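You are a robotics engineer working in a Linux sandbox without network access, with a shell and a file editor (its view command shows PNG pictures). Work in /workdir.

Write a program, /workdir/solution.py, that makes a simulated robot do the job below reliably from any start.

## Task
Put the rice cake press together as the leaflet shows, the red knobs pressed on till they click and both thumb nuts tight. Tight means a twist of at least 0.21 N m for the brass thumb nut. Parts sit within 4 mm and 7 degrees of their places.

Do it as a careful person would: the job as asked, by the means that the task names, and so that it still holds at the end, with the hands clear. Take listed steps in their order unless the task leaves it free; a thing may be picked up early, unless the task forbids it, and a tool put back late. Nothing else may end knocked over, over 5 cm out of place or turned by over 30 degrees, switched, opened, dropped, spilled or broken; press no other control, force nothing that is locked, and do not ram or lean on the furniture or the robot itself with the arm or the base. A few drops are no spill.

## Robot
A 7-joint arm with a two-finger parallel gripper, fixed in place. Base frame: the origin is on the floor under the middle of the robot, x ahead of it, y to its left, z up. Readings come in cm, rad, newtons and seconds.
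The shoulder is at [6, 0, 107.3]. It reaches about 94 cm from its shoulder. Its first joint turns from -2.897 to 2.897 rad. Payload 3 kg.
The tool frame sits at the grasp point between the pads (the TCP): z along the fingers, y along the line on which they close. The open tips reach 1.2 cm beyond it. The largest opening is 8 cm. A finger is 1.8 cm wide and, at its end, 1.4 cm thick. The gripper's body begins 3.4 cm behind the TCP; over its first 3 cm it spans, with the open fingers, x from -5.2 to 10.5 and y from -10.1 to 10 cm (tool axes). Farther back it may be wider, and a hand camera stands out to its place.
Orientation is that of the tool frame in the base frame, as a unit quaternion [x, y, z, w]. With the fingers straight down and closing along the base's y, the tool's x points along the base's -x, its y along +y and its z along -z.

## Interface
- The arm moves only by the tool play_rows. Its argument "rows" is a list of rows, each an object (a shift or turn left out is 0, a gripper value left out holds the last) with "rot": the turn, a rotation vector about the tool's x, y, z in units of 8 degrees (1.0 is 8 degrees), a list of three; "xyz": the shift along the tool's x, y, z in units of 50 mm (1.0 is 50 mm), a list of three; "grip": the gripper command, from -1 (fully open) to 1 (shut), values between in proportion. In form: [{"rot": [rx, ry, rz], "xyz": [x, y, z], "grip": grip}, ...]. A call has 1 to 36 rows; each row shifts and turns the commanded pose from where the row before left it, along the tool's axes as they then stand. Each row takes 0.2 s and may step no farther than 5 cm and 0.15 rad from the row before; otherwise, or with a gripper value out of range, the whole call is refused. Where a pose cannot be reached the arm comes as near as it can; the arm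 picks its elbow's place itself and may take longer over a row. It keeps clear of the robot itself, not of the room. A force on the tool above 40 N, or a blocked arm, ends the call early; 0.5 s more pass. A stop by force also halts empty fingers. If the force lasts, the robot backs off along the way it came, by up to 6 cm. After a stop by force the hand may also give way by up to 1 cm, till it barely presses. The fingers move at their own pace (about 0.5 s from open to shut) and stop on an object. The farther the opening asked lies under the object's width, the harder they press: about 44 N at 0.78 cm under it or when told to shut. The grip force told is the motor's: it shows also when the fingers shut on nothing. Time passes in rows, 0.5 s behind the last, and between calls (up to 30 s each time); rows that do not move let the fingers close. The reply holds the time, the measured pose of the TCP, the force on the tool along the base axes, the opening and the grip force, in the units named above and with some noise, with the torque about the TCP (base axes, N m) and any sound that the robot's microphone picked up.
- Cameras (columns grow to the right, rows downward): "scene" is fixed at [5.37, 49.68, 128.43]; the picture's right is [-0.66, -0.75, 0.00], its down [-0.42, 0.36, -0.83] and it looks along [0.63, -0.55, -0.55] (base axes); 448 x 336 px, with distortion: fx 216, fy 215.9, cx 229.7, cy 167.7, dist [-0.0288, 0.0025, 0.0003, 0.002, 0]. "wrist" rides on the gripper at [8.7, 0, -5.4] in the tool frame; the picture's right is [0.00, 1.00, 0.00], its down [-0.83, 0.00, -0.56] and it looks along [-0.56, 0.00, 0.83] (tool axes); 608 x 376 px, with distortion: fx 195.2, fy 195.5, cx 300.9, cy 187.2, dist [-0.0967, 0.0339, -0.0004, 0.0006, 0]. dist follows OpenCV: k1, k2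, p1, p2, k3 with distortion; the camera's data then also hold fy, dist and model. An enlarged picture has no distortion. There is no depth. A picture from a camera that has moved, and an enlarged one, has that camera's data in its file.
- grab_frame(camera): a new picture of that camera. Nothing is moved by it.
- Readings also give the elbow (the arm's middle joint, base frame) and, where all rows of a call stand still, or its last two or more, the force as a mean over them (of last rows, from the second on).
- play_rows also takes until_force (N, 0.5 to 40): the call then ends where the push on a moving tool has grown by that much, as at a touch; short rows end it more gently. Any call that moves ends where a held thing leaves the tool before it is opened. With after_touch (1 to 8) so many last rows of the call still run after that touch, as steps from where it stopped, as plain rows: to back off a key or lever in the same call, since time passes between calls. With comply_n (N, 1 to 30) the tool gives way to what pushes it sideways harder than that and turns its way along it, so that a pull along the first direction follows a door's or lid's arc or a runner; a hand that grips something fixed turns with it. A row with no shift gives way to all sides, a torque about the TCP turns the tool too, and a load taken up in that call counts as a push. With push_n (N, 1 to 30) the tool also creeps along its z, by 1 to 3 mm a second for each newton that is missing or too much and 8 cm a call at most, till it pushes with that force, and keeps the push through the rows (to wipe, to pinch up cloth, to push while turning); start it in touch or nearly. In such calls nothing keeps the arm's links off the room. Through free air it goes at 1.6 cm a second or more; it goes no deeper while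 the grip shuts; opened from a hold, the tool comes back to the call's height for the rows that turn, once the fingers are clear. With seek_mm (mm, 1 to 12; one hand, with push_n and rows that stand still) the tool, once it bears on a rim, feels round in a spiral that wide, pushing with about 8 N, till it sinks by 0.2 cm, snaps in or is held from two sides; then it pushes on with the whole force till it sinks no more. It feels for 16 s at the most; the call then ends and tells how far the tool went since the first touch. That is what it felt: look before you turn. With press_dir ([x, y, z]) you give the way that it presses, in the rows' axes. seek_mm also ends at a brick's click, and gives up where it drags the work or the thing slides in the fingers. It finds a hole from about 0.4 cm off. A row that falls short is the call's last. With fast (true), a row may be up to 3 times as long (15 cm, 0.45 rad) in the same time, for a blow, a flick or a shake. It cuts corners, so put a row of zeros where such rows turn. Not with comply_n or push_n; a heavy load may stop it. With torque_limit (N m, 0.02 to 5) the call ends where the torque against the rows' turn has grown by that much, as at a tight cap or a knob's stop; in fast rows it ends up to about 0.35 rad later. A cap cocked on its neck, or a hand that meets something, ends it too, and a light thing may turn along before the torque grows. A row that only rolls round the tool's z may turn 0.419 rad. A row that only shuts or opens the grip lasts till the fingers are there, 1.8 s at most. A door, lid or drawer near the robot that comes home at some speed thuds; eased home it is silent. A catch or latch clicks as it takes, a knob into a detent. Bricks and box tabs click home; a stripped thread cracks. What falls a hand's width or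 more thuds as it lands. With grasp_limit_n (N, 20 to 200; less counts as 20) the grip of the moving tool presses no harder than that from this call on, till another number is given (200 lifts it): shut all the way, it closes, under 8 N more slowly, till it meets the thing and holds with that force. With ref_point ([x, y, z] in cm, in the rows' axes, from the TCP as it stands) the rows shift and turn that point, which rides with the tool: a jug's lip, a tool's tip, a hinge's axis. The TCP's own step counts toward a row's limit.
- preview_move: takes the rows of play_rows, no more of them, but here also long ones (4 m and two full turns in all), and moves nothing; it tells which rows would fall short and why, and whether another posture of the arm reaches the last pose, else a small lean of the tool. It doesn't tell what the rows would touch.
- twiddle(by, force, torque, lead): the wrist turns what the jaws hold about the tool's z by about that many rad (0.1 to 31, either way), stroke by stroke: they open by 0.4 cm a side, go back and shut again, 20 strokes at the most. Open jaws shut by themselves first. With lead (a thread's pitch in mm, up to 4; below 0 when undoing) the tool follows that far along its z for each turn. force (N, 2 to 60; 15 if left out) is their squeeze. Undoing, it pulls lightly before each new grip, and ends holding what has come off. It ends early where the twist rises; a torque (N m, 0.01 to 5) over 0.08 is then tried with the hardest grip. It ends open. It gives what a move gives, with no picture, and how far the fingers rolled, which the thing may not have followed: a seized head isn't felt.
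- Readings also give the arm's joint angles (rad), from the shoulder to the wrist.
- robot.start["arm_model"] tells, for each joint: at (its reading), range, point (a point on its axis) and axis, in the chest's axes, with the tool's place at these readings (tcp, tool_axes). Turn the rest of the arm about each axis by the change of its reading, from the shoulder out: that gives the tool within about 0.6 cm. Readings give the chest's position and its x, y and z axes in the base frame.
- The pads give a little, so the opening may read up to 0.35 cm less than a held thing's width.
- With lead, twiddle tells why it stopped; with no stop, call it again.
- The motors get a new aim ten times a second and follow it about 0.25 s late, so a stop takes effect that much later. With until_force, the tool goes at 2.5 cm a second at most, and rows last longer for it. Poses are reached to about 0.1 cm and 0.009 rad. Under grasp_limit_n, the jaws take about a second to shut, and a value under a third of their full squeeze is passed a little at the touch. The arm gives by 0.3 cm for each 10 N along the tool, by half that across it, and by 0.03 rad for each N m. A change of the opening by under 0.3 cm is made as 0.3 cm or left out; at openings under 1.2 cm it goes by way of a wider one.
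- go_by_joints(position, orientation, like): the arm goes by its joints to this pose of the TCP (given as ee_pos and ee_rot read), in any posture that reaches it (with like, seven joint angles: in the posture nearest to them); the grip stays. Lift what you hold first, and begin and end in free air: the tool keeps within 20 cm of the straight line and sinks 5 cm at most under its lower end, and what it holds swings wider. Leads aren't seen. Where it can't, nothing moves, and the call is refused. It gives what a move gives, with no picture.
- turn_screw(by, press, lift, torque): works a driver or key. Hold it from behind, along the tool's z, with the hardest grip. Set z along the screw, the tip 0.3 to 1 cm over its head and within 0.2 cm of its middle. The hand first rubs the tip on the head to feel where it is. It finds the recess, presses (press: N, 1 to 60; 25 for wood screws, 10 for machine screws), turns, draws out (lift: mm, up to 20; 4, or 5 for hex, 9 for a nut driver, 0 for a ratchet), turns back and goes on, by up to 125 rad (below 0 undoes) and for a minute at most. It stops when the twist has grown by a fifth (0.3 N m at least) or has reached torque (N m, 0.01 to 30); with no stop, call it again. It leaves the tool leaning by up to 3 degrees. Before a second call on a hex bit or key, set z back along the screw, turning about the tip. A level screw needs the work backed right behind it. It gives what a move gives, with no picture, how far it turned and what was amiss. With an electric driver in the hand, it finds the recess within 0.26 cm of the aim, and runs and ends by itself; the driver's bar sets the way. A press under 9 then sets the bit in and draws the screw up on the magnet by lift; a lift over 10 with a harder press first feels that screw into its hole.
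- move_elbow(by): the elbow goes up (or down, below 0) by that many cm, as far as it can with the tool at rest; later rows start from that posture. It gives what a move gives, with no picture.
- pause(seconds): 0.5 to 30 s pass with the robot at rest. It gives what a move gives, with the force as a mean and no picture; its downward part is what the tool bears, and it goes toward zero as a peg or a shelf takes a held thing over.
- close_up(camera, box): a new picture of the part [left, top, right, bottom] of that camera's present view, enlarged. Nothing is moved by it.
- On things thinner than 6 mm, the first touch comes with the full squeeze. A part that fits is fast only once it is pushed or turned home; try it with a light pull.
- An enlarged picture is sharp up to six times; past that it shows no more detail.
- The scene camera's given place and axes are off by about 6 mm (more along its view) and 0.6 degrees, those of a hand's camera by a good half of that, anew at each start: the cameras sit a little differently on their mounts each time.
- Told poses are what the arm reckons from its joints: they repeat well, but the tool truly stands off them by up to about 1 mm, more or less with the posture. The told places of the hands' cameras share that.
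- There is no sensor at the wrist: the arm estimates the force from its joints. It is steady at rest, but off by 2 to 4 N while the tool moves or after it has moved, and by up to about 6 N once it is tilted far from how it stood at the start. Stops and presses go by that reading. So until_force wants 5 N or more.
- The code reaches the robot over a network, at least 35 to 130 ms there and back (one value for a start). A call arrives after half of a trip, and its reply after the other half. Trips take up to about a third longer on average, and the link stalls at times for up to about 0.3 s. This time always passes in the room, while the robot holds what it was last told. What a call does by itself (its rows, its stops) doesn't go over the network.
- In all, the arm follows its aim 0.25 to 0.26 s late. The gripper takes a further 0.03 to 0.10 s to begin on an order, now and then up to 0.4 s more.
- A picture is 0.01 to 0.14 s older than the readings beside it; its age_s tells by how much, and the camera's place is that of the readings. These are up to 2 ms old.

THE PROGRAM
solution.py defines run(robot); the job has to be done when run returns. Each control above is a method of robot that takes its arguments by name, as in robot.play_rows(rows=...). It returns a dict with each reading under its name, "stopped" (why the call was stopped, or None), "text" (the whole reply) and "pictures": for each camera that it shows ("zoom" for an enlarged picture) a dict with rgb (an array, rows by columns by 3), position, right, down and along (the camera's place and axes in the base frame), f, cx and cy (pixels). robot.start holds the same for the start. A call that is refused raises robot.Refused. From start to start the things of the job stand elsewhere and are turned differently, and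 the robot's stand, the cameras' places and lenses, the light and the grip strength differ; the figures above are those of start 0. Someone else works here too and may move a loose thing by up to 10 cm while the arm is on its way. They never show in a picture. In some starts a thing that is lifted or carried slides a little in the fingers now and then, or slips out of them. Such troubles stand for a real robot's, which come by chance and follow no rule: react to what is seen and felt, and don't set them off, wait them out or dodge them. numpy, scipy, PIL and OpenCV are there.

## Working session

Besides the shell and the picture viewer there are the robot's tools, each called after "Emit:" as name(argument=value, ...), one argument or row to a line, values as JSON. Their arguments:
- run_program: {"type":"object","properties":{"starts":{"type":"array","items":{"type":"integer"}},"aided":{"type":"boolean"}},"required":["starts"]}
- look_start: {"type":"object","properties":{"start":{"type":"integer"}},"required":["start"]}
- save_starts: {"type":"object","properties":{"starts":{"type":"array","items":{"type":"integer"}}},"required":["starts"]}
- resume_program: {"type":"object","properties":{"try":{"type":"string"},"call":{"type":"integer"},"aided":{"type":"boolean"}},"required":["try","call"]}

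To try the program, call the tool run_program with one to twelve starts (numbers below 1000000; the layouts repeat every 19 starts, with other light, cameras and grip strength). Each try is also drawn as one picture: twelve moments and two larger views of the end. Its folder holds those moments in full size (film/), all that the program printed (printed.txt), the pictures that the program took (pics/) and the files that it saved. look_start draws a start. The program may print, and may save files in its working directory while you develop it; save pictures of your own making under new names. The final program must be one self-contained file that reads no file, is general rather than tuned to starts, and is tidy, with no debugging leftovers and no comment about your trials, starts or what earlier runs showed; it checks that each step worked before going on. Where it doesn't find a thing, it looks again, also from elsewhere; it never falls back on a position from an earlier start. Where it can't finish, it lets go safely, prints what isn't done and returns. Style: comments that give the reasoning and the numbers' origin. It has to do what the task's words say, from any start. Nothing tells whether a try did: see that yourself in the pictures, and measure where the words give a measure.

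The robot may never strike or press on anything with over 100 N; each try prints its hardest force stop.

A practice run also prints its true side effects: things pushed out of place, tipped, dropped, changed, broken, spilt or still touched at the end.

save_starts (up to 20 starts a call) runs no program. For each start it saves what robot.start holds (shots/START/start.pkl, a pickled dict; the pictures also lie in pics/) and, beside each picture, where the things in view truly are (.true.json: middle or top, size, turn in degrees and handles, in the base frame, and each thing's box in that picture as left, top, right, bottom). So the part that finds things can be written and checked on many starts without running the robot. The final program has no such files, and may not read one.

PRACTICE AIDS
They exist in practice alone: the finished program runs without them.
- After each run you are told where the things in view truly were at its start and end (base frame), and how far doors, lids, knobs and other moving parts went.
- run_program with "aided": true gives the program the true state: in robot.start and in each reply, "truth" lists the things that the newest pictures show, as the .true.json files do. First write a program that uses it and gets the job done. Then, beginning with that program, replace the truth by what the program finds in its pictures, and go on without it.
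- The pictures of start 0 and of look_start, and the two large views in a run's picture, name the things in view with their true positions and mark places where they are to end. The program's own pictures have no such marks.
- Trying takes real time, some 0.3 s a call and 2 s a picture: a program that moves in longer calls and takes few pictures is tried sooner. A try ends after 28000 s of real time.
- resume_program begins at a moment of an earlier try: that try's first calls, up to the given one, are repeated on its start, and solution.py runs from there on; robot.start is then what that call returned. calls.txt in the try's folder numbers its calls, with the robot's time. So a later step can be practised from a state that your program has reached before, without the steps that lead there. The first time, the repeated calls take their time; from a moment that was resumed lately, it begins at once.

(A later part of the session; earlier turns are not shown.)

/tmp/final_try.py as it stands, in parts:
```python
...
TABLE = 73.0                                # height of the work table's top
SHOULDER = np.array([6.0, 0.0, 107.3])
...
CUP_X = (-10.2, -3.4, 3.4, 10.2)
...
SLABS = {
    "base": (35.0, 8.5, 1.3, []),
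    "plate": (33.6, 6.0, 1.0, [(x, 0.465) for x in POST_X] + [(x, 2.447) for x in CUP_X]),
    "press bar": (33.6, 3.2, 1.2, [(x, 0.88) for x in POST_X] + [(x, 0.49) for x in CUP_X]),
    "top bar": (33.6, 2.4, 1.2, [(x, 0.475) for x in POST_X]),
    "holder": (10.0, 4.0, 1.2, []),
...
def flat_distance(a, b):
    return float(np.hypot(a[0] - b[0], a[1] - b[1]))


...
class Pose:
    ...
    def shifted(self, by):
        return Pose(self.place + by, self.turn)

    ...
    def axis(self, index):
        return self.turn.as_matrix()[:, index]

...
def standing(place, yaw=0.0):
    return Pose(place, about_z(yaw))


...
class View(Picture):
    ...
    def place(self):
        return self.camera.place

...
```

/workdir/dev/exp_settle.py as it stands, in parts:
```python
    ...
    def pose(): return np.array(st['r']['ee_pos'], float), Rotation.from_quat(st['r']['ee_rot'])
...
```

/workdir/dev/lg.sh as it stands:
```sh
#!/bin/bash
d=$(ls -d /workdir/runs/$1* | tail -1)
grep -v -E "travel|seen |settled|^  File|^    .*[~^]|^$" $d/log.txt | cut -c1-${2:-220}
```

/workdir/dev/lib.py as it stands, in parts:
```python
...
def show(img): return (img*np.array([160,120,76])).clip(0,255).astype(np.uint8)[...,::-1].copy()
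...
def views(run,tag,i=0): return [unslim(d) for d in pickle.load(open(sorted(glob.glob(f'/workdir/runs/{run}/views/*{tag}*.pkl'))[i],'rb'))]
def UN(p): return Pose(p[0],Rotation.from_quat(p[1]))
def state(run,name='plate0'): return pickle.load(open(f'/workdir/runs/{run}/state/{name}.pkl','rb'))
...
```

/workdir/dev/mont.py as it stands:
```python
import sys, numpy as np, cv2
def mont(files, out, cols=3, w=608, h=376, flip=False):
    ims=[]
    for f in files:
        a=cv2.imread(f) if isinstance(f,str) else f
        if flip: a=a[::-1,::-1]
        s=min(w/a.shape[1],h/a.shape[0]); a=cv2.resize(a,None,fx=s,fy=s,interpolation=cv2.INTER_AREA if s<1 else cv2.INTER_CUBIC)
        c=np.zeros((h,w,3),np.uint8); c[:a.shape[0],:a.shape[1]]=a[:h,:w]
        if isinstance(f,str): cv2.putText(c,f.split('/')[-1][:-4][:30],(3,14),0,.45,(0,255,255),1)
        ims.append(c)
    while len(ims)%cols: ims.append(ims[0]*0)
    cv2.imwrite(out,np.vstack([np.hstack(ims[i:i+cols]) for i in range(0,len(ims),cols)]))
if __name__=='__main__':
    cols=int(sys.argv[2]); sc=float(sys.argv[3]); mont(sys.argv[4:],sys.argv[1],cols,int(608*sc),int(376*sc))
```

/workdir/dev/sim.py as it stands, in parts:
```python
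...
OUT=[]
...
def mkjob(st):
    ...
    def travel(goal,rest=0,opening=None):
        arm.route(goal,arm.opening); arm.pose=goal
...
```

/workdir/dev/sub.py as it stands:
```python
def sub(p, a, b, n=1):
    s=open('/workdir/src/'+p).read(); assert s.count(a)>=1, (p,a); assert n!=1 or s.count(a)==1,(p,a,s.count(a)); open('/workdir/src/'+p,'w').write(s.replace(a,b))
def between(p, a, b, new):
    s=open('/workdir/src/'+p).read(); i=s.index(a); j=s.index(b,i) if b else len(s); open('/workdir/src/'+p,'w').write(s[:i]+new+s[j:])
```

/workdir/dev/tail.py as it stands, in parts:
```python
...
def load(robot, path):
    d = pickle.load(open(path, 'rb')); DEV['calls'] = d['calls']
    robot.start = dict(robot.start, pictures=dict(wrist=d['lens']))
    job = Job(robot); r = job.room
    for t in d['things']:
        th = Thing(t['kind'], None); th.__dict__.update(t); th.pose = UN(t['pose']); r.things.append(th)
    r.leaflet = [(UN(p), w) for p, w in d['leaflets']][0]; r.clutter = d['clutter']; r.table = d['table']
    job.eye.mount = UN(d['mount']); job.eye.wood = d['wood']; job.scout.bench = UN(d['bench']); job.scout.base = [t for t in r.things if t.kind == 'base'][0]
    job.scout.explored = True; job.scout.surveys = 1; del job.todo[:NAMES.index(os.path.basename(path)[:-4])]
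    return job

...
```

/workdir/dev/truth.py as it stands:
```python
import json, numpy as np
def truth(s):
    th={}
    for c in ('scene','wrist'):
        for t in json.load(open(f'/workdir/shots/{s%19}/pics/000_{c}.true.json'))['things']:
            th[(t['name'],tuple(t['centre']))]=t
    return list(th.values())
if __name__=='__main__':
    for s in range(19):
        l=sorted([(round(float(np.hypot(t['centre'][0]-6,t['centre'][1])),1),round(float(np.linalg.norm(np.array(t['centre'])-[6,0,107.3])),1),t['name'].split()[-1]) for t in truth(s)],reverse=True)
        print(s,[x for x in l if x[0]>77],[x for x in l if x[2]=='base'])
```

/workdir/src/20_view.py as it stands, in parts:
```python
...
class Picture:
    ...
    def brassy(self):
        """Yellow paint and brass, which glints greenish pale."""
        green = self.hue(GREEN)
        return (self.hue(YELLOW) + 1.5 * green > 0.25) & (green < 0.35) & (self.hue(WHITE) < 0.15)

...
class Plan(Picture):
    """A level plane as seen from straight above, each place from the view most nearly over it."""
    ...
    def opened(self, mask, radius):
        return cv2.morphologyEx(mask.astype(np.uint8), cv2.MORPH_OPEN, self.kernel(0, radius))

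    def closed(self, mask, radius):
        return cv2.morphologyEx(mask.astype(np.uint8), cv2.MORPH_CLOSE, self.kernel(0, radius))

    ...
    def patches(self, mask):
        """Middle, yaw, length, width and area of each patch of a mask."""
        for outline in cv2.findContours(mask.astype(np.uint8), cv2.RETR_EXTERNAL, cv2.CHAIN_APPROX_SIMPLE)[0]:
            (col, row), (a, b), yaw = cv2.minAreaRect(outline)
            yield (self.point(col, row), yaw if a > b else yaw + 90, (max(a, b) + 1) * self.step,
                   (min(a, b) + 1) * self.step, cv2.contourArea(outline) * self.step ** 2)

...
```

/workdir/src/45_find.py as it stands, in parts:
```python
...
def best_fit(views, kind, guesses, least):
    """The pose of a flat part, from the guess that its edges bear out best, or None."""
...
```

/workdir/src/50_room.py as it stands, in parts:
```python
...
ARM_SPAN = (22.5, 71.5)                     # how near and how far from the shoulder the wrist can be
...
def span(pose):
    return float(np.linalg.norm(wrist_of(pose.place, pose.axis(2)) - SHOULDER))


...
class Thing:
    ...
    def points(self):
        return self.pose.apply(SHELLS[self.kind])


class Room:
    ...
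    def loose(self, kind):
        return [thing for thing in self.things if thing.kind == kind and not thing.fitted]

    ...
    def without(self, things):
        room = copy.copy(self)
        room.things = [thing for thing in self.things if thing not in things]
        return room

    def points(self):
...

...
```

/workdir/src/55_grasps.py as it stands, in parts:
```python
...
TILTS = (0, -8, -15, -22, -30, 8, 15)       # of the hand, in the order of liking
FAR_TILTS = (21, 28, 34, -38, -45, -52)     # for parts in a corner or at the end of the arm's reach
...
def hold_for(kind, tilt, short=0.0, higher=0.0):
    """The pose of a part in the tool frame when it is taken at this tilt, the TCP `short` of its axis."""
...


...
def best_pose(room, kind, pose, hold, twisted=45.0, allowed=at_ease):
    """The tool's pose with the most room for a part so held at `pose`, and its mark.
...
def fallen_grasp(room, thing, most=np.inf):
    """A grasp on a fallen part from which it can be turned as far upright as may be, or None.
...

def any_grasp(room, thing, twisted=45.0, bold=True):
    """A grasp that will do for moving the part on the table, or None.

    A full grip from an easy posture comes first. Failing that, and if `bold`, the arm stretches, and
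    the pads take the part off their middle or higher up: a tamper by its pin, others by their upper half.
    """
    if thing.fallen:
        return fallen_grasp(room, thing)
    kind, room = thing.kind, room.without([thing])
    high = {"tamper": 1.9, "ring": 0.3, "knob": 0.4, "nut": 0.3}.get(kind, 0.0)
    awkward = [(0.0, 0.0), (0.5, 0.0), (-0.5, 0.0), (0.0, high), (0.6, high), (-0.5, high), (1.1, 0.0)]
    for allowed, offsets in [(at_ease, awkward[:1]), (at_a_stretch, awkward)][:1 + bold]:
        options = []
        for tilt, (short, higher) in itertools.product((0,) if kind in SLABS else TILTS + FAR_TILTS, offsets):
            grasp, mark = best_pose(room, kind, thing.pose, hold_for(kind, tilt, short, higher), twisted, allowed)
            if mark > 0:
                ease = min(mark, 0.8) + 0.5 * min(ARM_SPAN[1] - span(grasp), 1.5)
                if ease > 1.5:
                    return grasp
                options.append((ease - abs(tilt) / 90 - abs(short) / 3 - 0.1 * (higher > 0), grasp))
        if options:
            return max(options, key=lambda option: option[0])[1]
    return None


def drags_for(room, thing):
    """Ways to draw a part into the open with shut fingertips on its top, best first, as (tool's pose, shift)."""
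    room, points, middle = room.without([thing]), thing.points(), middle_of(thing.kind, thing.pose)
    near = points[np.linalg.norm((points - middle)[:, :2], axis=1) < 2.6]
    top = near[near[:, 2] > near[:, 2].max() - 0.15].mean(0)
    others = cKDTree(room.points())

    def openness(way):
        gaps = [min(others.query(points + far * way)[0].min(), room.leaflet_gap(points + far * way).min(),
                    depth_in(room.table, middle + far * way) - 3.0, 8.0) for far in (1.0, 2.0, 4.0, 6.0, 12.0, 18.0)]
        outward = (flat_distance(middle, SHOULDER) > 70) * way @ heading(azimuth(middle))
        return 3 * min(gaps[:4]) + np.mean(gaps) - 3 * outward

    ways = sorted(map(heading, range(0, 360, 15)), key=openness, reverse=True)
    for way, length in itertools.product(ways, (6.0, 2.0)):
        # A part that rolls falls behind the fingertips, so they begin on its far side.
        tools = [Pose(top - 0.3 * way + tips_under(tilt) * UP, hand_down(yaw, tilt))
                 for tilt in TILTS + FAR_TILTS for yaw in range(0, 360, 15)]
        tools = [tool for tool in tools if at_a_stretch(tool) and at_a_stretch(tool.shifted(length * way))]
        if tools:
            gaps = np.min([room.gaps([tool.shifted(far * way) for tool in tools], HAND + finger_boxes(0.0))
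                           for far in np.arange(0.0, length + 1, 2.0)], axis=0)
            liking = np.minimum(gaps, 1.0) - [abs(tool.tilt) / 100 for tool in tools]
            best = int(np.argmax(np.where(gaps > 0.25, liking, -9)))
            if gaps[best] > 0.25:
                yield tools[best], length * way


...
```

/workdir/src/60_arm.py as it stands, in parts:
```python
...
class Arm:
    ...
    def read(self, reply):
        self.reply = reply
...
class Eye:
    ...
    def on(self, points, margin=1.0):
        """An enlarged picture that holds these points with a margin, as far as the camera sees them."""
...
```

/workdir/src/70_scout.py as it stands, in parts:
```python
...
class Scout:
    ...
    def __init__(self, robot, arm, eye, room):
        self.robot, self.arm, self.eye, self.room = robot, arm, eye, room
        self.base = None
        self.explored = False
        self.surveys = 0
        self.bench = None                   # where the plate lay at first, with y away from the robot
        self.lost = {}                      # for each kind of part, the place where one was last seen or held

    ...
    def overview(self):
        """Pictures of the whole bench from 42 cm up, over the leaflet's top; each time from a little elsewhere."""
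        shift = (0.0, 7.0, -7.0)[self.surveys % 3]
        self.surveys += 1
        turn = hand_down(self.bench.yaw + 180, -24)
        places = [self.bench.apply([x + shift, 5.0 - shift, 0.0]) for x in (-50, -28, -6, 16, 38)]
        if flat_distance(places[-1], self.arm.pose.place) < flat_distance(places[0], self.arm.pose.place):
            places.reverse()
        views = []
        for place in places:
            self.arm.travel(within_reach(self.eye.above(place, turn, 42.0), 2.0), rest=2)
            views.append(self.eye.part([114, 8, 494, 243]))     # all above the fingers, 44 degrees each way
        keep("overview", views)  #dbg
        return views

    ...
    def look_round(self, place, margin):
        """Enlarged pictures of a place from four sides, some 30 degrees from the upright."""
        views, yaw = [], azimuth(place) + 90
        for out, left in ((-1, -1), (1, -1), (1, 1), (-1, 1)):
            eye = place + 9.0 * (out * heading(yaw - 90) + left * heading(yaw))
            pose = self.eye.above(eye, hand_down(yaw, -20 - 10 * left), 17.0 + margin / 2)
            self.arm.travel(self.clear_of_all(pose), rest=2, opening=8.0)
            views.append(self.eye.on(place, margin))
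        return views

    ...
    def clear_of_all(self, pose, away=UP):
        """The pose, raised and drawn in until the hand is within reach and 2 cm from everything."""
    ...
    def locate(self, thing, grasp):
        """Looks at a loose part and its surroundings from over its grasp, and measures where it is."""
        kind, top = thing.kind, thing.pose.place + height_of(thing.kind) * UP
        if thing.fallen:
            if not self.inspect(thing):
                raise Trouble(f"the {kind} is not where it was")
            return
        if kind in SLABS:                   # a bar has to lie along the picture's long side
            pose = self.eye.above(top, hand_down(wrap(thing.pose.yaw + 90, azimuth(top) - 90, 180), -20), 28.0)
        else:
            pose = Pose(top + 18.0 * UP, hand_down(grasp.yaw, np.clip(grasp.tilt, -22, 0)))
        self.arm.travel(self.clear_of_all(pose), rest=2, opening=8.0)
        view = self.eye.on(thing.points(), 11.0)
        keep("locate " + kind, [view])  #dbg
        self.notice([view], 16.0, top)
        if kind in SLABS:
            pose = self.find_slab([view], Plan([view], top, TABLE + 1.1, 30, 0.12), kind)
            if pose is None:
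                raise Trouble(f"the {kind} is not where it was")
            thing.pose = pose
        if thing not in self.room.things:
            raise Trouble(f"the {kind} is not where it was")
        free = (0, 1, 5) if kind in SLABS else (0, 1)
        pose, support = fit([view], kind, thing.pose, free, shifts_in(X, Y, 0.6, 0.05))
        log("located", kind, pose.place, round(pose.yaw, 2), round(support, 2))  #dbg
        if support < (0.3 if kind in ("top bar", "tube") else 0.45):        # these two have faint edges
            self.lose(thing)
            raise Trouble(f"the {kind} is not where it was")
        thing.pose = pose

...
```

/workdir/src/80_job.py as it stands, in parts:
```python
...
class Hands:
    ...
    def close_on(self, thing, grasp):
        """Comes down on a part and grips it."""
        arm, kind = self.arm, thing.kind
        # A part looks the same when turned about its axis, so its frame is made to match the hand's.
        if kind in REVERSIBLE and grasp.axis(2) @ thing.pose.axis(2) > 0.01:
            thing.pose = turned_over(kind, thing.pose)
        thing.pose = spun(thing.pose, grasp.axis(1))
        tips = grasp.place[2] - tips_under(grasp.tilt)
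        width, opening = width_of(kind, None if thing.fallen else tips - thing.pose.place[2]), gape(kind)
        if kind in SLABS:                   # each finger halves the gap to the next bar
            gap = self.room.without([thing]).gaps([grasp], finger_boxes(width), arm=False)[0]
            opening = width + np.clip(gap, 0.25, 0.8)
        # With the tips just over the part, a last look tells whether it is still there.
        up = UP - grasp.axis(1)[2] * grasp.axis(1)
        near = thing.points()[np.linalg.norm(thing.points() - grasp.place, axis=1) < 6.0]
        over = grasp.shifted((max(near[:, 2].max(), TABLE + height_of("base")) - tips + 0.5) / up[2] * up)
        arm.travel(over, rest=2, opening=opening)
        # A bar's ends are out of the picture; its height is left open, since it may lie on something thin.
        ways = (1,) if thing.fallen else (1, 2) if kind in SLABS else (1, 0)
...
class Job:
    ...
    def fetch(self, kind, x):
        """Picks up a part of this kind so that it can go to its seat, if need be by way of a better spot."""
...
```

```bash
cd /workdir; cat src/60_arm.py
```

```text
# ---------------------------------------------------------------- the arm and its camera

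class Trouble(Exception):
    """A step did not go as planned; it can be tried again after a new look."""


SHORT = "the arm fell short"


def line(start, goal, step, least=1):
    """Poses on the straight way from one pose to another, a row apart."""
    turn = (start.turn.inv() * goal.turn).as_rotvec()
    count = max(least, int(np.ceil(max(np.linalg.norm(goal.place - start.place) / step, np.linalg.norm(turn) / 0.12))))
    return [Pose(start.place + f * (goal.place - start.place), start.turn * Rotation.from_rotvec(f * turn))
            for f in np.arange(1, count + 1) / count]


def swing(start, goal):
    """Poses on a way round the shoulder, on which the last joint stays within its range."""
    ends = np.array([[azimuth(p.place), flat_distance(p.place, SHOULDER), p.place[2], twist(p)] for p in (start, goal)])
    leans = [about_z(-p.yaw) * p.turn for p in (start, goal)]
    lean = (leans[0].inv() * leans[1]).as_rotvec()
    change = ends[1] - ends[0]
    length = np.linalg.norm([np.radians(change[0]) * ends[:, 1].max(), change[1], change[2]])
    turn = np.radians(abs(change[0] + change[3])) + np.linalg.norm(lean)
    count = max(1, int(np.ceil(max(length / 3.5, turn / 0.13))))     # a row may take 5 cm and 0.15 rad
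    poses = []
    for f in np.arange(count + 1) / count:
        around, out, z, twisted = ends[0] + f * change
        poses.append(Pose(at_height(SHOULDER + out * heading(around), z),
                          about_z(around + twisted) * leans[0] * Rotation.from_rotvec(f * lean)))
    return poses


class Arm:
    """Moves the tool. Each move is reckoned from the pose last read, so no error adds up."""

    def __init__(self, robot, room):
        self.robot, self.room = robot, room
        self.load = None                    # the thing in the fingers
        self.hold = None                    # its pose in the tool frame
        self.width = 0.0                    # and its width between the pads
        self.heard = ""
        self.stalled = False                # whether the last twiddle ended at a rising twist
        self.read(robot.start)

    def read(self, reply):
        self.reply = reply
        self.pose = Pose(reply["ee_pos"], Rotation.from_quat(reply["ee_rot"]))
        self.opening = float(reply["grip_width"])
        self.heard += f" {reply.get('heard', '')}"
        log_reply(reply)  #dbg
        return reply["stopped"]

    def follow(self, poses, rest=0, opening=None, **options):
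        """Goes through the poses, a row each, and rests; returns why it was stopped, or None."""
        way = [self.pose]
        for goal in poses + [poses[-1] if poses else self.pose] * rest:
            way += line(way[-1], goal, 4.8)
        steps = [a.inv() * b for a, b in zip(way, way[1:])]
        rows = [{"xyz": (step.place / 5).tolist(), "rot": (step.turn.as_rotvec(degrees=True) / 8).tolist()}
                for step in steps]
        if opening is not None:
            rows[0]["grip"] = float(np.clip(1 - opening / 4, -1, 1))
        for first in range(0, len(rows), 36):
            stopped = self.read(self.robot.play_rows(rows=rows[first:first + 36], **options))
            if stopped:
                return stopped
            if poses and np.linalg.norm(self.pose.place - way[min(first + 36, len(rows))].place) > 0.8:
                return SHORT
        return None

    def grip(self, opening):
        self.follow([], rest=3, opening=opening)

    def holding(self):
        return self.opening > self.width - 0.45

    def check(self, stopped):
        """Raises if the load is gone or a free move was stopped."""
        if self.load is not None and not self.holding():
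            raise Trouble(f"the {self.load.kind} slipped out")
        if stopped:
            raise Trouble(f"a move was stopped: {stopped}")

    def move(self, goal, step=3.0, rest=0, **options):
        self.check(self.follow(line(self.pose, goal, step), rest, **options))

    def rise(self, by, step=1.0):
        self.move(self.pose.shifted(by * UP), step)

    def push(self, force, rows, **options):
        """Presses straight down with this force for so many rows."""
        self.follow([], rest=rows, push_n=force, press_dir=self.pose.turn.inv().apply(-UP).tolist(), **options)
        self.check(None)

    def stir(self, radius, by):
        """Sinks by so much while it goes round three times at this radius; takes back what it could not sink."""
        start = self.pose
        self.follow([start.shifted(radius * min(5 * f, 1.0, 12 * (1 - f)) * heading(1080 * f) - by * f * UP)
                     for f in np.arange(1, 35) / 34], rest=2)
        self.check(None)
        held = self.pose.place[2] - start.place[2] + by
        if held > 0.15:
            self.rise(held)

    def twiddle(self, **options):
        self.stalled = bool(self.read(self.robot.twiddle(**options)))

    def back_out(self, by=2.0):
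        """Goes slowly straight up, off whatever the hand or its load is on or next to."""
        for _ in range(10):
            self.follow(line(self.pose, within_reach(self.pose.shifted(by * UP)), 0.5))
            if self.gaps([self.pose])[0] > 0.5:
                break

    def gaps(self, poses, opening=None):
        """The room left round the hand, its fingers and its load at these poses."""
        boxes = HAND + finger_boxes(self.opening if opening is None else opening)
        if self.load is not None:
            points = self.hold.apply(SHELLS[self.load.kind])
            boxes.append((points.min(0), points.max(0)))
        return self.room.without([self.load]).gaps(poses, boxes)

    def route(self, goal, opening):
        """Up, across and down, no higher than it takes to pass everything by 1.5 cm.

        Keeping low spares a part a long fall if it slips.
        """
        way = swing(self.pose, goal)
        # Where the way begins or ends close to something, it need not keep farther off than that.
        spare = np.clip(self.gaps([self.pose, goal], opening).min() - 0.1, 0.3, 1.5) if len(way) < 4 else 1.5
        floor = min(self.pose.place[2], goal.place[2])
        while True:
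            across = [within_reach(Pose(at_height(p.place, max(p.place[2], floor)), p.turn)) for p in way]
            easy = floor > TABLE + 25 or max(abs(wrist_angles(pose)[1]) for pose in across) < 45
            if floor > LEAFLET_TOP + 12 or easy and self.gaps(across, opening).min() > spare:
                break
            floor += 1.5
        ends = [line(a, b, 3.0) if np.linalg.norm(a.place - b.place) > 0.01 else []
                for a, b in ((self.pose, across[0]), (across[-1], goal))]
        log("travel", goal.place, round(twist(goal)), round(goal.tilt), "floor", round(floor, 1), "q", np.array(self.reply["joint angles"]))  #dbg
        # A row of rest at each corner keeps the arm from cutting it.
        return ends[0] + ends[0][-1:] + across[1:] + across[-1:] * bool(ends[1]) + ends[1]

    def unwind(self):
        """Brings the elbow back into the upright plane through the hand, if it has swung out of it.

        The first and third joints can wind against each other until one is at its end. The move by
        joints may sink by 5 cm, so it is made well over the leaflet's top.
        """
        if abs(self.reply["joint angles"][2]) < 0.9:
            return
        log("UNWIND", np.array(self.reply["joint angles"]))  #dbg
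        height = max(self.pose.place[2], LEAFLET_TOP + 12.0)
        self.follow(line(self.pose, within_reach(Pose(at_height(self.pose.place, height), self.pose.turn), 3.0), 3.0))
        around, twisted = azimuth(self.pose.place), np.clip(twist(self.pose), -60.0, 150.0)
        if self.pose.place[2] > LEAFLET_TOP + 6.0:
            self.check(self.read(self.robot.go_by_joints(
                position=at_height(SHOULDER + 50.0 * heading(around), height).tolist(),
                orientation=hand_down(around + twisted).as_quat().tolist(),
                like=[float(np.radians(around)), 0.1, 0.0, 1.7, 0.0, 1.3, float(-np.radians(twisted))])))
        log("UNWOUND", np.array(self.reply["joint angles"]), self.pose.place, twisted)  #dbg

    def travel(self, goal, rest=0, opening=None):
        """Goes to a pose through free air. If the arm falls short, it mends its posture and goes on."""
        for again in (False, True, True):
            if self.load is None or again:
                self.unwind()
            stopped = self.follow(self.route(goal, max(self.opening, opening or 0.0)), rest, opening)
            if stopped != SHORT:
                break
            log("SHORT", self.reply["text"].replace("\n", " | "))  #dbg
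            self.read(self.robot.move_elbow(by=20.0))
        self.check(stopped)

    def settle(self, goal, probes=((0.0, 0.0, 0.0),), within=0.03):
        """Creeps to a pose until the `probes` (tool frame) lie `within` their places, seen from above.

        The joints stick and then jump by some 0.5 mm, so this takes a few tries.
        """
        aim = self.pose.place
        for attempt in range(12):
            miss = np.linalg.norm((self.pose.apply(probes) - goal.apply(probes))[:, :2], axis=1).max()
            if miss < within * (1 + attempt / 10) and abs(self.pose.place[2] - goal.place[2]) < 0.12:
                break
            share = 1.0 if miss > 0.15 else 0.6
            step = self.pose.inv() * goal
            aim = aim + share * (goal.place - self.pose.place)
            self.move(self.pose.nudged(share * np.append(step.place, step.turn.as_rotvec())), rest=1)
            if np.linalg.norm(aim - self.pose.place) > 0.25:        # it is held; more would only strain it
                self.move(self.pose.shifted(self.pose.place - aim), rest=1)
                log("HELD")  #dbg
                break
        log("settled", attempt, round(miss, 3))  #dbg

    def lower(self, z, step=0.1, force=7.0, up=UP):
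        """Goes down along `up` until the TCP is at `z` or meets something; returns what is left of the way."""
        if self.pose.place[2] > z:
            goal = self.pose.shifted((z - self.pose.place[2]) / up[2] * up)
            self.follow(line(self.pose, goal, step), until_force=force)
            self.check(None)
        return self.pose.place[2] - z


class Eye:
    """The hand camera. The arm has to be at rest for a picture, which is up to 0.14 s old."""

    # as told: it looks at the fingers at 34.2 degrees
    TOLD = Pose([8.66, 0.0, -5.37], Rotation.from_euler("zy", [90.0, -34.2], degrees=True))

    def __init__(self, robot, arm):
        self.robot, self.arm = robot, arm
        self.lens = robot.start["pictures"]["wrist"]
        self.mount = self.TOLD
        self.wood = wood_colour(self.lens["rgb"])

    def view(self, picture):
        # The picture gives the hand's turn more finely than the readings do.
        tool = Pose(self.arm.pose.place, (told_pose(picture) * self.TOLD.inv()).turn)
        return View(picture, tool * self.mount, self.wood, tool)

    def part(self, box):
        return self.view(self.robot.close_up(camera="wrist", box=[float(b) for b in box])["pictures"]["zoom"])

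    def between(self):
        """An enlarged picture of what is between and under the fingers."""
        return self.part([140, 60, 464, 345] if self.arm.opening > 4.5 else [190, 60, 414, 345])

    def whole(self):
        return self.view(self.robot.grab_frame(camera="wrist")["pictures"]["wrist"])

    def on(self, points, margin=1.0):
        """An enlarged picture that holds these points with a margin, as far as the camera sees them."""
        lens = View(self.lens, self.arm.pose * self.mount, self.wood)
        points = (np.reshape(points, (-1, 1, 3)) + margin * np.vstack([np.eye(3), -np.eye(3)])).reshape(-1, 3)
        size = np.array(lens.image.shape[1::-1], float)
        pixels = np.clip(lens.project(points), 0, size)
        half = size / 2 * np.clip((np.ptp(pixels, axis=0) / size).max(), 1 / 6, 0.75)
        middle = np.clip((pixels.min(0) + pixels.max(0)) / 2, half, size - half)
        return self.part([*(middle - half), *(middle + half)])

    def above(self, place, turn, height):
        """The tool's pose that puts the camera `height` over a place."""
        return Pose(place + height * UP - turn.apply(self.mount.place), turn)
```

```bash
cd /workdir/dev; cat > tfar.py <<'E'
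from sim import *
for s in range(19):
    st=pickle.load(open(f'/workdir/states/{s}.pkl','rb'))
    print(s,[(t['kind'],round(flat_distance(t['pose'][0],SHOULDER),1)) for t in st['things'] if flat_distance(t['pose'][0],SHOULDER)>78 and t['kind']!='base'])
E
python3 tfar.py; grep -l "has moved\|not where it was" ../runs/0{49,54,61}_*/log.txt | wc -l; ls -d ../runs/0{49,54,61}_* | wc -l
```

```text
0 [('ring', 79.2), ('ring', 88.1), ('tamper', 90.0), ('tube', 78.1), ('knob', 83.1), ('knob', 80.5)]
1 [('ring', 84.1)]
2 []
3 [('ring', 78.8), ('nut', 82.3)]
4 [('ring', 79.1), ('knob', 78.1)]
5 [('ring', 86.1)]
6 [('tube', 80.3), ('tube', 81.8), ('knob', 81.3), ('knob', 86.2), ('holder', 81.0)]
7 [('ring', 82.6), ('tube', 78.3), ('tube', 83.8), ('holder', 81.1)]
8 [('ring', 80.9), ('knob', 79.1), ('knob', 84.1)]
9 [('tamper', 87.7), ('tube', 84.4), ('tube', 84.6), ('knob', 80.0), ('holder', 84.5)]
10 [('ring', 83.2)]
11 [('ring', 86.7), ('knob', 79.1), ('nut', 83.1)]
12 [('nut', 78.2)]
13 []
14 [('tamper', 81.2), ('tamper', 82.9), ('knob', 78.5)]
15 [('ring', 83.8), ('ring', 85.5), ('tamper', 85.2), ('knob', 78.5)]
16 [('ring', 83.8)]
17 [('ring', 87.0), ('tamper', 79.8), ('tube', 78.1), ('nut', 78.1)]
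18 [('ring', 79.4), ('knob', 82.1), ('knob', 82.0)]
13
36
```

```bash
cd /workdir; dev/lg.sh 061_start54 400 | grep -n -B3 -A6 "TROUBLE" | cut -c1-200; cat src/45_find.py; ls runs/061_start54/views
```

```text
157- 282   480 after tube [-0.   -0.04  0.03] 0.81 0.0
158- 283   482 ===== pressbar0
159- 285   485 slab press bar []
160: 285   485 TROUBLE the press bar is not where it was [39.34 33.8  93.52] 8.0 
161- 297   503 slab base [0.85]
162- 297   503 slab press bar [0.31, 0.74]
163- 297   503 slab top bar [0.82, 0.82]
164- 299   512 slab press bar []
165: 299   512 TROUBLE the press bar is not where it was [39.58 34.   93.5 ] 8.0 
166- 311   531 slab base [0.87]
167- 311   531 slab press bar [0.63, 0.63]
168- 311   531 slab top bar [0.85, 0.86]
169- 313   540 slab press bar [0.59]
170- 313   540 located press bar [34.82 29.67 73.  ] -47.44 0.59
171- 313   540 grasp press bar 87 0 34.8


# ---------------------------------------------------------------- finding things

def slab_guesses(plan, kind):
    """Poses at which a flat part may lie in a plan taken at about the height of its top."""
    length, width = SLABS[kind][:2]
    if kind == "top bar":
        return top_bar_guesses(plan)
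    if kind == "plate":
        mask = plan.closed(plan.coloured("green"), 0.6)
    elif kind == "press bar":
        mask = plan.opened(plan.closed(plan.brassy(), 0.3), 0.6)
    else:
        mask = plan.opened(plan.neutral(), 2.5)
    return [standing(at_height(middle, TABLE), yaw) for middle, yaw, a, b, area in plan.patches(mask)
            if abs(a - length) < 5 and abs(b - width) < 0.4 * width and area > 0.6 * length * width]


def top_bar_guesses(plan):
    """Its wood is much like the table's, so it is known by two dark holes with a redder strip between."""
    bright = plan.around(plan.bright, 0, 0.25)
    dark = 1 - bright / (cv2.erode(bright, plan.kernel(0.7, 0.9)) + 0.02)
    red = np.clip(plan.hue(RED), -0.2, 0.3)
    holes = plan.peaks(dark * (plan.around(plan.wood(), 0.7, 0.9) > 0.5), 0.5, 1.0)
    guesses = []
    for (a, _), (b, _) in itertools.combinations(holes, 2):
        if abs(flat_distance(a, b) - 2 * POST_X[1]) < 0.7:
            across = heading(bearing(b - a) + 90)
            left, strip, right = (plan.sample(red, np.linspace(a, b, 30) + y * across) for y in (-2.2, 0, 2.2))
            contrast = np.percentile(strip - np.minimum(left, right), 20)
            if contrast > 0.025:
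                guesses.append(standing(at_height((a + b) / 2, TABLE), bearing(b - a)))
    return guesses


def best_fit(views, kind, guesses, least):
    """The pose of a flat part, from the guess that its edges bear out best, or None."""
    fits = [fit([view for view in views if view.holds(guess.place)], kind, guess, (0, 1, 5),
                shifts_in(guess.axis(0), guess.axis(1), 1.5, 0.25), 0.25, (0.5, 0.25, 0.12)) for guess in guesses]
    pose, support = max(fits, key=lambda found: found[1], default=(None, 0.0))
    log("slab", kind, [round(f[1], 2) for f in fits])  #dbg
    return pose if support > least else None


def find_table(plan):
    """The outline of the wooden top, which the things on it may cut into several patches."""
    outlines = cv2.findContours(plan.opened(plan.wood(), 2.0), cv2.RETR_EXTERNAL, cv2.CHAIN_APPROX_SIMPLE)[0]
    large = [outline for outline in outlines if cv2.contourArea(outline) * plan.step ** 2 > 150]
    return (plan.corner[:2] + cv2.convexHull(np.vstack(large))[:, 0] * plan.step).astype(np.float32)


def depth_in(outline, place):
    return cv2.pointPolygonTest(outline, (float(place[0]), float(place[1])), True)


def find_leaflet(plan, base, table):
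    """The foot of the white sheet that stands on the table, as a pose with y toward its back, and its width."""
    on_base = (np.abs(base.inv().apply(plan.points)[..., :2]) < np.array(SLABS["base"][:2]) / 2 + 0.7).all(-1)
    table_cells = ((table - plan.corner[:2]) / plan.step).astype(np.int32)
    on_table = cv2.fillConvexPoly(np.zeros(on_base.shape, np.uint8), table_cells, 1)
    printed = plan.seen & ~plan.wood() & ~on_base & (on_table > 0) & (plan.around(plan.neutral(), 0, 4.0) > 0.2)
    paper = plan.opened(ndimage.binary_fill_holes(printed), 2.6)
    outlines = cv2.findContours(paper, cv2.RETR_EXTERNAL, cv2.CHAIN_APPROX_NONE)[0]
    outline = max(outlines, key=cv2.contourArea, default=None)
    if outline is None or cv2.contourArea(outline) * plan.step ** 2 < 100:
        return None
    points = np.array([plan.point(*cell) for cell in outline[:, 0]])
    # The foot is the straight stretch of the outline that lies foremost.
    backs = [heading(base.yaw + 90 + turn) for turn in np.arange(-50, 50, 0.5)]
    back = max(backs, key=lambda back: (points @ back < (points @ back).min() + 0.5).sum())
    foot = points[points @ back < (points @ back).min() + 0.7]
    along = foot @ np.cross(back, UP)
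    # Rounding the mask took 1 cm off each end; what is short of the sheet's 41 cm may lie on either side.
    width = np.ptp(along) + 2.0
    middle = (foot[along.argmin()] + foot[along.argmax()]) / 2
    middle += back * (np.median(foot @ back) - middle @ back)
    return standing(at_height(middle, TABLE), bearing(back) - 90), max(width, 82.0 - width)


def find_strange(plan, known):
    """Places where the table is not bare, other than next to the `known` points."""
    places = plan.points[::5, ::5][plan.opened(plan.seen & ~plan.wood(), 0.4)[::5, ::5] > 0]
    return places[cKDTree(known[:, :2]).query(places[:, :2])[0] > 3.0]


def find_clutter(plan, strange, table):
    """Points on the tape dispenser, which is under 8 cm high: large red patches and what is joined to them."""
    outlines = cv2.findContours(plan.opened(plan.hue(RED) > 0.35, 0.8), cv2.RETR_EXTERNAL, cv2.CHAIN_APPROX_NONE)[0]
    places = red = np.array([plan.point(*cell) for outline in outlines for cell in outline[::12, 0]
                             if cv2.contourArea(outline) * plan.step ** 2 > 25]).reshape(-1, 3)
    strange = strange[[depth_in(table, place) > 1.0 for place in strange]][::2]
    for _ in range(6):
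        places = np.vstack([red, strange[cKDTree(places).query(strange)[0] < 4.5]])
    return np.array([at_height(place, TABLE + z) for place in places for z in (2.0, 5.0, 8.0)]).reshape(-1, 3)


def ring_score(plan):
    # The wall mirrors the table; only the rim shows, as a thin pale circle round a dark floor.
    white = plan.image @ WHITE
    rim = cv2.morphologyEx(white, cv2.MORPH_TOPHAT, plan.kernel(0, 0.35))
    circle = plan.around(np.clip(rim / 0.12, 0, 1), 2.3 - 0.1, 2.3 + 0.1)
    return circle * (plan.around(white, 0, 1.7) < 0.2)


def tamper_score(plan):
    white = plan.neutral() & (plan.bright > 0.8)
    inside, outside = plan.around(white, 0.6, 2.0), plan.around(white, 2.5, 3.1)
    return (inside - outside) * (plan.around(plan.bright, 0.6, 2.0) > 1.15 * plan.around(plan.bright, 2.5, 3.1))


def tube_score(plan):
    # The mouth is a pale ring round a dark bore.
    pale = np.clip(plan.image @ WHITE / 0.25, 0, 1) * (plan.hue(GREEN) < 0.45)
    bore = plan.around(plan.bright, 0, 0.3) / (plan.around(plan.bright, 0.55, 0.75) + 0.02)
    steel = plan.around(plan.brassy(), 0.55, 1.0) < 0.4
    return (plan.around(pale, 0.55, 0.75) - 0.7 * plan.around(pale, 1.1, 1.5)) * (bore < 0.5) * steel


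def knob_score(plan):
    red = plan.coloured("red")
    return plan.around(red, 0, 1.1) - 2 * plan.around(red, 1.9, 2.5) - plan.around(plan.neutral(), 1.9, 2.5) / 2


def nut_score(plan):
    brass = plan.brassy()
    return plan.around(brass, 0.6, 1.4) - 2 * plan.around(brass, 2.0, 2.5)


# round parts: how many there are, their score, and the height of what it looks for
ROUND = {"ring": (4, ring_score, 2.4), "tamper": (4, tamper_score, 1.3), "tube": (2, tube_score, 10.5),
         "knob": (4, knob_score, 1.0), "nut": (2, nut_score, 1.2)}


def find_round(view, kind, foot, middle, half, possible):
    """The upright round parts of a kind that a view shows at `possible` places, as (place, score)."""
    _, score, height = ROUND[kind]
    above = view.place[2] - foot - height
    step = float(np.clip(above / view.focal[0], 0.06, 0.13))
    plan = Plan([view], middle, foot + height, half, step)
    whole = plan.around(plan.seen, 0, 2.5 if kind in ("ring", "tamper") else 1.5) > 0.97
    for place, value in plan.peaks(score(plan) * whole, 0.4, 2.0):
        if possible(place):
            # Colours alone mislead: a nut that mirrors a lamp looks like a tube's mouth, but for its edges.
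            place = at_height(place, foot)
            pose, support = fit([view], kind, standing(place), (0, 1), shifts_in(X, Y, 0.5, 0.1), 0.1, (0.2, 0.1))
            if support + 0.4 * value > 0.84:
                yield (place if kind in ("ring", "tube") else pose.place), support
0010_overview.pkl
0022_cal.pkl
0024_locate_plate.pkl
0055_locate_ring.pkl
0079_locate_ring.pkl
0103_locate_ring.pkl
0124_locate_ring.pkl
0150_locate_tamper.pkl
0170_locate_tamper.pkl
0193_locate_tamper.pkl
0215_locate_tamper.pkl
0237_locate_tube.pkl
0261_locate_tube.pkl
0285_locate_press_bar.pkl
0297_overview.pkl
0299_locate_press_bar.pkl
0311_overview.pkl
0313_locate_press_bar.pkl
0350_locate_knob.pkl
0375_locate_knob.pkl
0400_locate_knob.pkl
0427_locate_knob.pkl
0451_locate_top_bar.pkl
0495_locate_nut.pkl
0548_locate_nut.pkl
```

```bash
cd /workdir/dev; cat > t54.py <<'E'
from lib import *
ims=[]
st=state('061_start54','pressbar0'); bar=[UN(t['pose']) for t in st['things'] if t['kind']=='press bar'][0]
for i in (0,2):
    v=views('061_start54','locate_press',i)[0]
    plan=Plan([v],bar.place,TABLE+1.1,30,0.12)
    m=plan.opened(plan.closed(plan.brassy(),0.3),0.6)
    print([(np.round(a),np.round(b),np.round(ar)) for mid,yaw,a,b,ar in plan.patches(m)])
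    print(best_fit([v],'press bar',[bar],0.2))
    ims.append(np.hstack([cv2.resize(show(v.image),(808,500)),cv2.resize(cv2.cvtColor((m>0).astype(np.uint8)*255,cv2.COLOR_GRAY2BGR),(500,500))]))
cv2.imwrite('/tmp/t54.png',np.vstack(ims))
E
python3 t54.py; sed -n 1,195p ../src/20_view.py | grep -n -A12 "def brassy\|def wood\|def hue\|def coloured\|def neutral"
```

```text
[(np.float64(2.0), np.float64(2.0), np.float64(3.0)), (np.float64(28.0), np.float64(4.0), np.float64(90.0))]
slab press bar [0.69]
<lib.Pose object at 0x7feb1baf2690>
[(np.float64(2.0), np.float64(2.0), np.float64(3.0)), (np.float64(34.0), np.float64(4.0), np.float64(102.0))]
slab press bar [0.7]
<lib.Pose object at 0x7feb1baf2f90>
28:def wood_colour(rgb):
29-    """The table's colour in a picture: the commonest brown."""
30-    px = cv2.blur(np.asarray(rgb, np.float32), (3, 3))[::3, ::3].reshape(-1, 3) + 1.0
31-    hue = np.log(px[:, :2] / px[:, 1:])
32-    brown = (hue[:, 0] > 0.12) & (hue[:, 0] < 0.6) & (hue[:, 1] > 0.22) & (hue[:, 1] < 0.85) & (px[:, 1] > 40)
33-    if brown.sum() < 200:
34-        return np.array([160.0, 120.0, 76.0], np.float32)
35-    px, hue = px[brown], hue[brown]
36-    middle = np.median(hue, axis=0)
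37-    for _ in range(4):
38-        near = np.linalg.norm(hue - middle, axis=1) < 0.06
39-        if near.any():
40-            middle = hue[near].mean(axis=0)
--
59:    def hue(self, mix):
60-        """How much of a colour each place has, whatever its light."""
61-        return (self.image @ mix) / (self.bright + 0.1)
62-
63:    def neutral(self):
64-        """White plastic, paper and bare steel."""
65-        return (self.hue(WHITE) > 0.24) & (np.abs(self.hue(GREEN) - 0.15) < 0.2)
66-
67:    def brassy(self):
68-        """Yellow paint and brass, which glints greenish pale."""
69-        green = self.hue(GREEN)
70-        return (self.hue(YELLOW) + 1.5 * green > 0.25) & (green < 0.35) & (self.hue(WHITE) < 0.15)
71-
72:    def coloured(self, colour):
73-        """Where the picture has one of the parts' `COLOURS`."""
74-        if colour == "brown":               # a little redder than the table, so it is given by degrees
75-            return np.clip(self.hue(RED) / 0.12, 0, 1) * ~self.coloured("red")
76-        if colour in ("red", "green"):
77-            return self.hue(RED) > 0.6 if colour == "red" else self.hue(GREEN) > 0.45
78-        return self.brassy() if colour == "yellow" else self.neutral()
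79-
80-
81-class View(Picture):
82-    """A picture with the pose of its camera (right, down, along)."""
83-
84-    def __init__(self, picture, camera, wood, tool=None):
--
194:    def wood(self):
195-        return self.seen & (np.abs(self.hue(WHITE)) < 0.22) & (np.abs(self.hue(GREEN)) < 0.22)
```

View /tmp/t54.png

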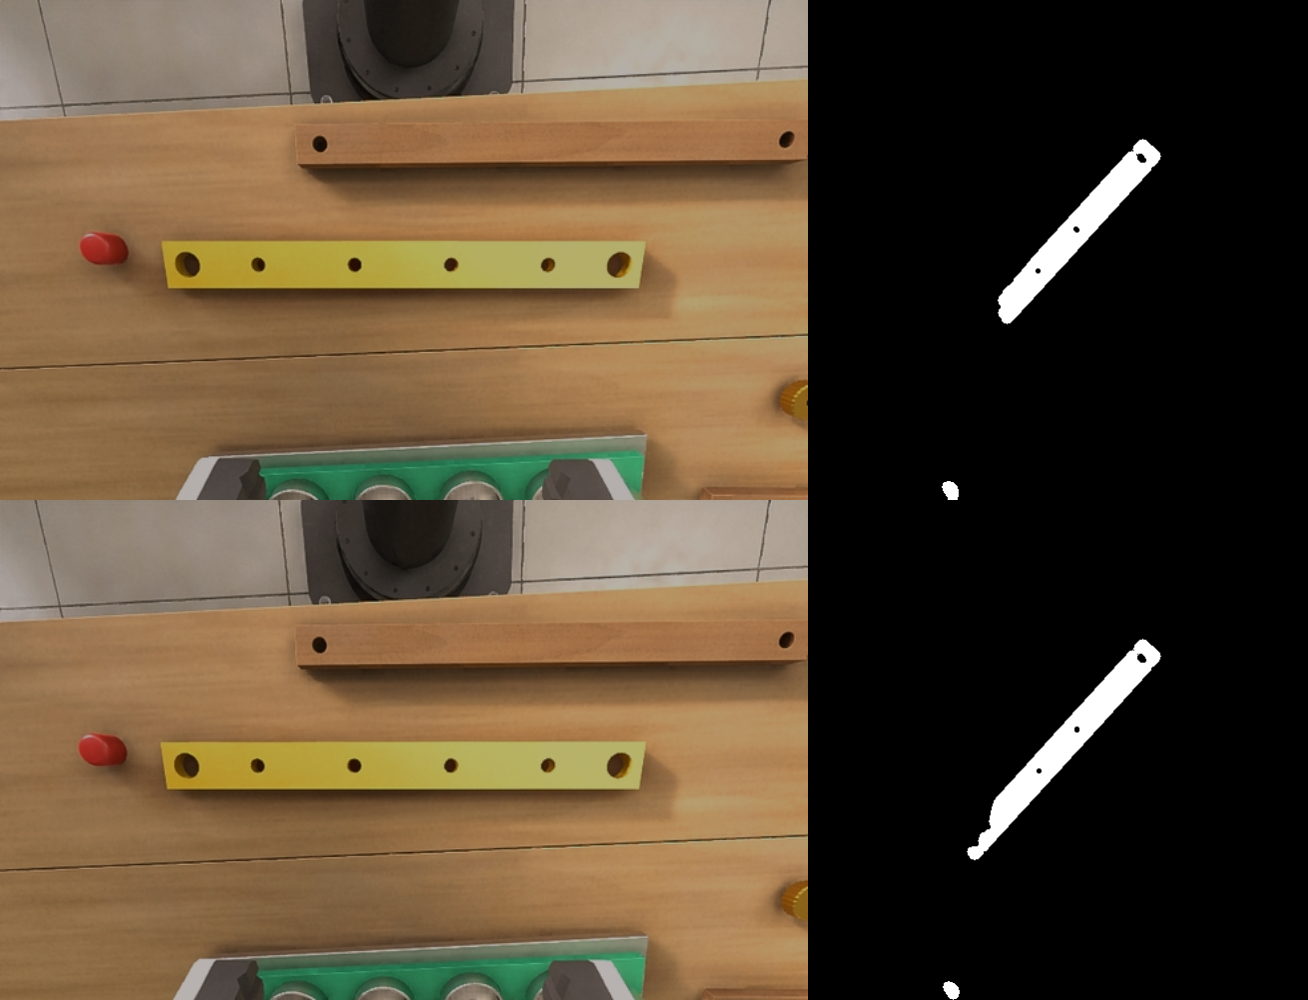

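```bash
cd /workdir; cat > /tmp/ed.py <<'E'
exec(open('/workdir/dev/sub.py').read())
between('55_grasps.py','def any_grasp(','def drags_for(','''def any_grasp(room, thing, twisted=45.0, bold=True):
    """A grasp that will do for moving the part on the table, or None.

    A full grip from an easy posture comes first. Failing that, and if `bold`, the arm stretches, and
    the pads take the part off their middle or higher up: a tamper by its pin, others by their upper half.
    The far corners of tilted pads lie 1.5 cm beyond the TCP, and can still pinch a ring by its near half.
    """
    if thing.fallen:
        return fallen_grasp(room, thing)
    kind, room = thing.kind, room.without([thing])
    tilts = (0,) if kind in SLABS else TILTS + FAR_TILTS
    high = {"tamper": 1.9, "ring": 0.3, "knob": 0.4, "nut": 0.3}.get(kind, 0.0)
    awkward = [(0.0, 0.0), (0.5, 0.0), (-0.5, 0.0), (0.0, high), (0.6, high), (-0.5, high), (1.1, 0.0)]
    ways = [(at_ease, tilts, awkward[:1]), (at_a_stretch, tilts, awkward),
            (at_a_stretch, (-38, -45) * (kind == "ring"), [(short, -0.3) for short in (1.7, 2.0, 2.3, 2.6)])]
    for allowed, tilts, offsets in ways if bold else ways[:1]:
        options = []
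        for tilt, (short, higher) in itertools.product(tilts, offsets):
            grasp, mark = best_pose(room, kind, thing.pose, hold_for(kind, tilt, short, higher), twisted, allowed)
            if mark > 0:
                ease = min(mark, 0.8) + 0.5 * min(ARM_SPAN[1] - span(grasp), 1.5)
                if ease > 1.5:
                    return grasp
                options.append((ease - abs(tilt) / 90 - abs(short) / 3 - 0.1 * (higher > 0), grasp))
        if options:
            return max(options, key=lambda option: option[0])[1]
    return None


''')
sub('80_job.py','''        if kind in SLABS:                   # each finger halves the gap to the next bar
''','''        if kind == "ring":                  # pads that end short of its axis close on a chord
            width = np.sqrt(width ** 2 - 4 * max(flat_distance(grasp.place, thing.pose.place) - 1.3, 0.0) ** 2)
        if kind in SLABS:                   # each finger halves the gap to the next bar
''')
sub('70_scout.py','''        self.surveys = 0
''','''        self.shifts = itertools.cycle((0.0, 7.0, -7.0))
        self.shift = 0.0                    # after each trouble the looks are from a little elsewhere, as glints move
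''')
sub('70_scout.py','''over the leaflet's top; each time from a little elsewhere."""
        shift = (0.0, 7.0, -7.0)[self.surveys % 3]
        self.surveys += 1
''','''over the leaflet's top."""
        self.shift = next(self.shifts)
''')
sub('70_scout.py','[x + shift, 5.0 - shift, 0.0]','[x + self.shift, 5.0 - self.shift, 0.0]')
sub('70_scout.py','''        self.arm.travel(self.clear_of_all(pose), rest=2, opening=8.0)
        view = self.eye.on(thing.points(), 11.0)''','''        self.arm.travel(self.clear_of_all(pose.shifted(self.shift / 2 * pose.axis(1))), rest=2, opening=8.0)
        view = self.eye.on(thing.points(), 11.0)''')
sub('70_scout.py','Plan([view], top, TABLE + 1.1, 30, 0.12), kind)','Plan([view], top, TABLE + 1.1, 30, 0.12), kind, [thing.pose])')
E
cat dev/sub.py; python3 /tmp/ed.py; sed -i 's/job.scout.surveys = 1;/next(job.scout.shifts);/' dev/tail.py; grep -n "surveys" src/* dev/*.py; sed -n '/^def any_grasp/,/^def drags_for/p' src/55_grasps.py | tail -8
cd dev; cat > t49.py <<'E'
from sim import *
st=state('061_start49','ring3'); job=mkjob(st); room=job.room
ring=room.loose('ring')[0]; ring.pose=standing([32.96,86.81,73])
t0=time.time(); job.fetch('ring',job_x:=CUP_X[3]); print(OUT,time.time()-t0)
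for t in room.things:
    if t.kind in('tube','nut','ring'): print(t.kind,t.pose.place.round(1),t.fitted)
E
python3 t49.py
```

```text
def sub(p, a, b, n=1):
    s=open('/workdir/src/'+p).read(); assert s.count(a)>=1, (p,a); assert n!=1 or s.count(a)==1,(p,a,s.count(a)); open('/workdir/src/'+p,'w').write(s.replace(a,b))
def between(p, a, b, new):
    s=open('/workdir/src/'+p).read(); i=s.index(a); j=s.index(b,i) if b else len(s); open('/workdir/src/'+p,'w').write(s[:i]+new+s[j:])
dev/e2.py:16:    scout.surveys = 0; scout.overview(); before = dict(seen)
dev/e2.py:35:    seen.clear(); scout.surveys = 0; scout.overview(); after = dict(seen); save(job, 'dropped')
                    return grasp
                options.append((ease - abs(tilt) / 90 - abs(short) / 3 - 0.1 * (higher > 0), grasp))
        if options:
            return max(options, key=lambda option: option[0])[1]
    return None


def drags_for(room, thing):Traceback (most recent call last):
  File "/workdir/dev/t49.py", line 4, in <module>
    t0=time.time(); job.fetch('ring',job_x:=CUP_X[3]); print(OUT,time.time()-t0)
                    ~~~~~~~~~^^^^^^^^^^^^^^^^^^^^^^^^
  File "/workdir/src/80_job.py", line 306, in fetch
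    raise Trouble(f"the hand cannot get at any {kind}")
lib.Trouble: the hand cannot get at any ring
```

```bash
cd /workdir/dev; cat > t49.py <<'E'
from sim import *
import lib
lib.log=lambda *a: print(*a) if a[0] in ('CLEAR','aside') else None
st=state('061_start49','ring3'); job=mkjob(st); room=job.room
ring=room.loose('ring')[0]; ring.pose=standing([32.96,86.81,73])
t0=time.time()
try: job.fetch('ring',CUP_X[3])
except Trouble as e: print(e)
print(OUT,time.time()-t0)
for t in room.things:
    if t.kind in('tube','nut','ring'): print(t.kind,t.pose.place.round(1),t.fitted)
E
python3 t49.py
```

```text
CLEAR ring tube [24.576 74.267 74.2  ]
aside tube [11.997 71.355 73.   ] -37 -0.1 tilt 0 0 lean 0.0 q [0 0 0 0 0 0 0]
CLEAR ring tube [27.19  68.794 74.2  ]
aside tube [17.383 63.545 73.   ] -37 -0.1 tilt 0 0 lean 0.0 q [0 0 0 0 0 0 0]
CLEAR ring tube [17.383 63.545 73.   ]
aside tube [17.383 63.545 73.   ] -37 -0.1 tilt 0 0 lean 0.0 q [0 0 0 0 0 0 0]
CLEAR ring tube [17.383 63.545 73.   ]
aside tube [17.383 63.545 73.   ] -37 -0.1 tilt 0 0 lean 0.0 q [0 0 0 0 0 0 0]
CLEAR ring tube [17.383 63.545 73.   ]
aside tube [17.383 63.545 73.   ] -37 -0.1 tilt 0 0 lean 0.0 q [0 0 0 0 0 0 0]
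CLEAR ring tube [17.383 63.545 73.   ]
aside tube [17.383 63.545 73.   ] -37 -0.1 tilt 0 0 lean 0.0 q [0 0 0 0 0 0 0]
the hand cannot get at any ring
[] 17.765852689743042
ring [48.5 62.  74.3] True
ring [43.2 66.2 74.3] True
ring [53.8 57.8 74.3] True
ring [33.  86.8 73. ] False
tube [17.4 63.5 73. ] False
tube [12.  71.4 73. ] False
nut [17.  53.7 73. ] False
nut [33.4 78.5 73. ] False
```

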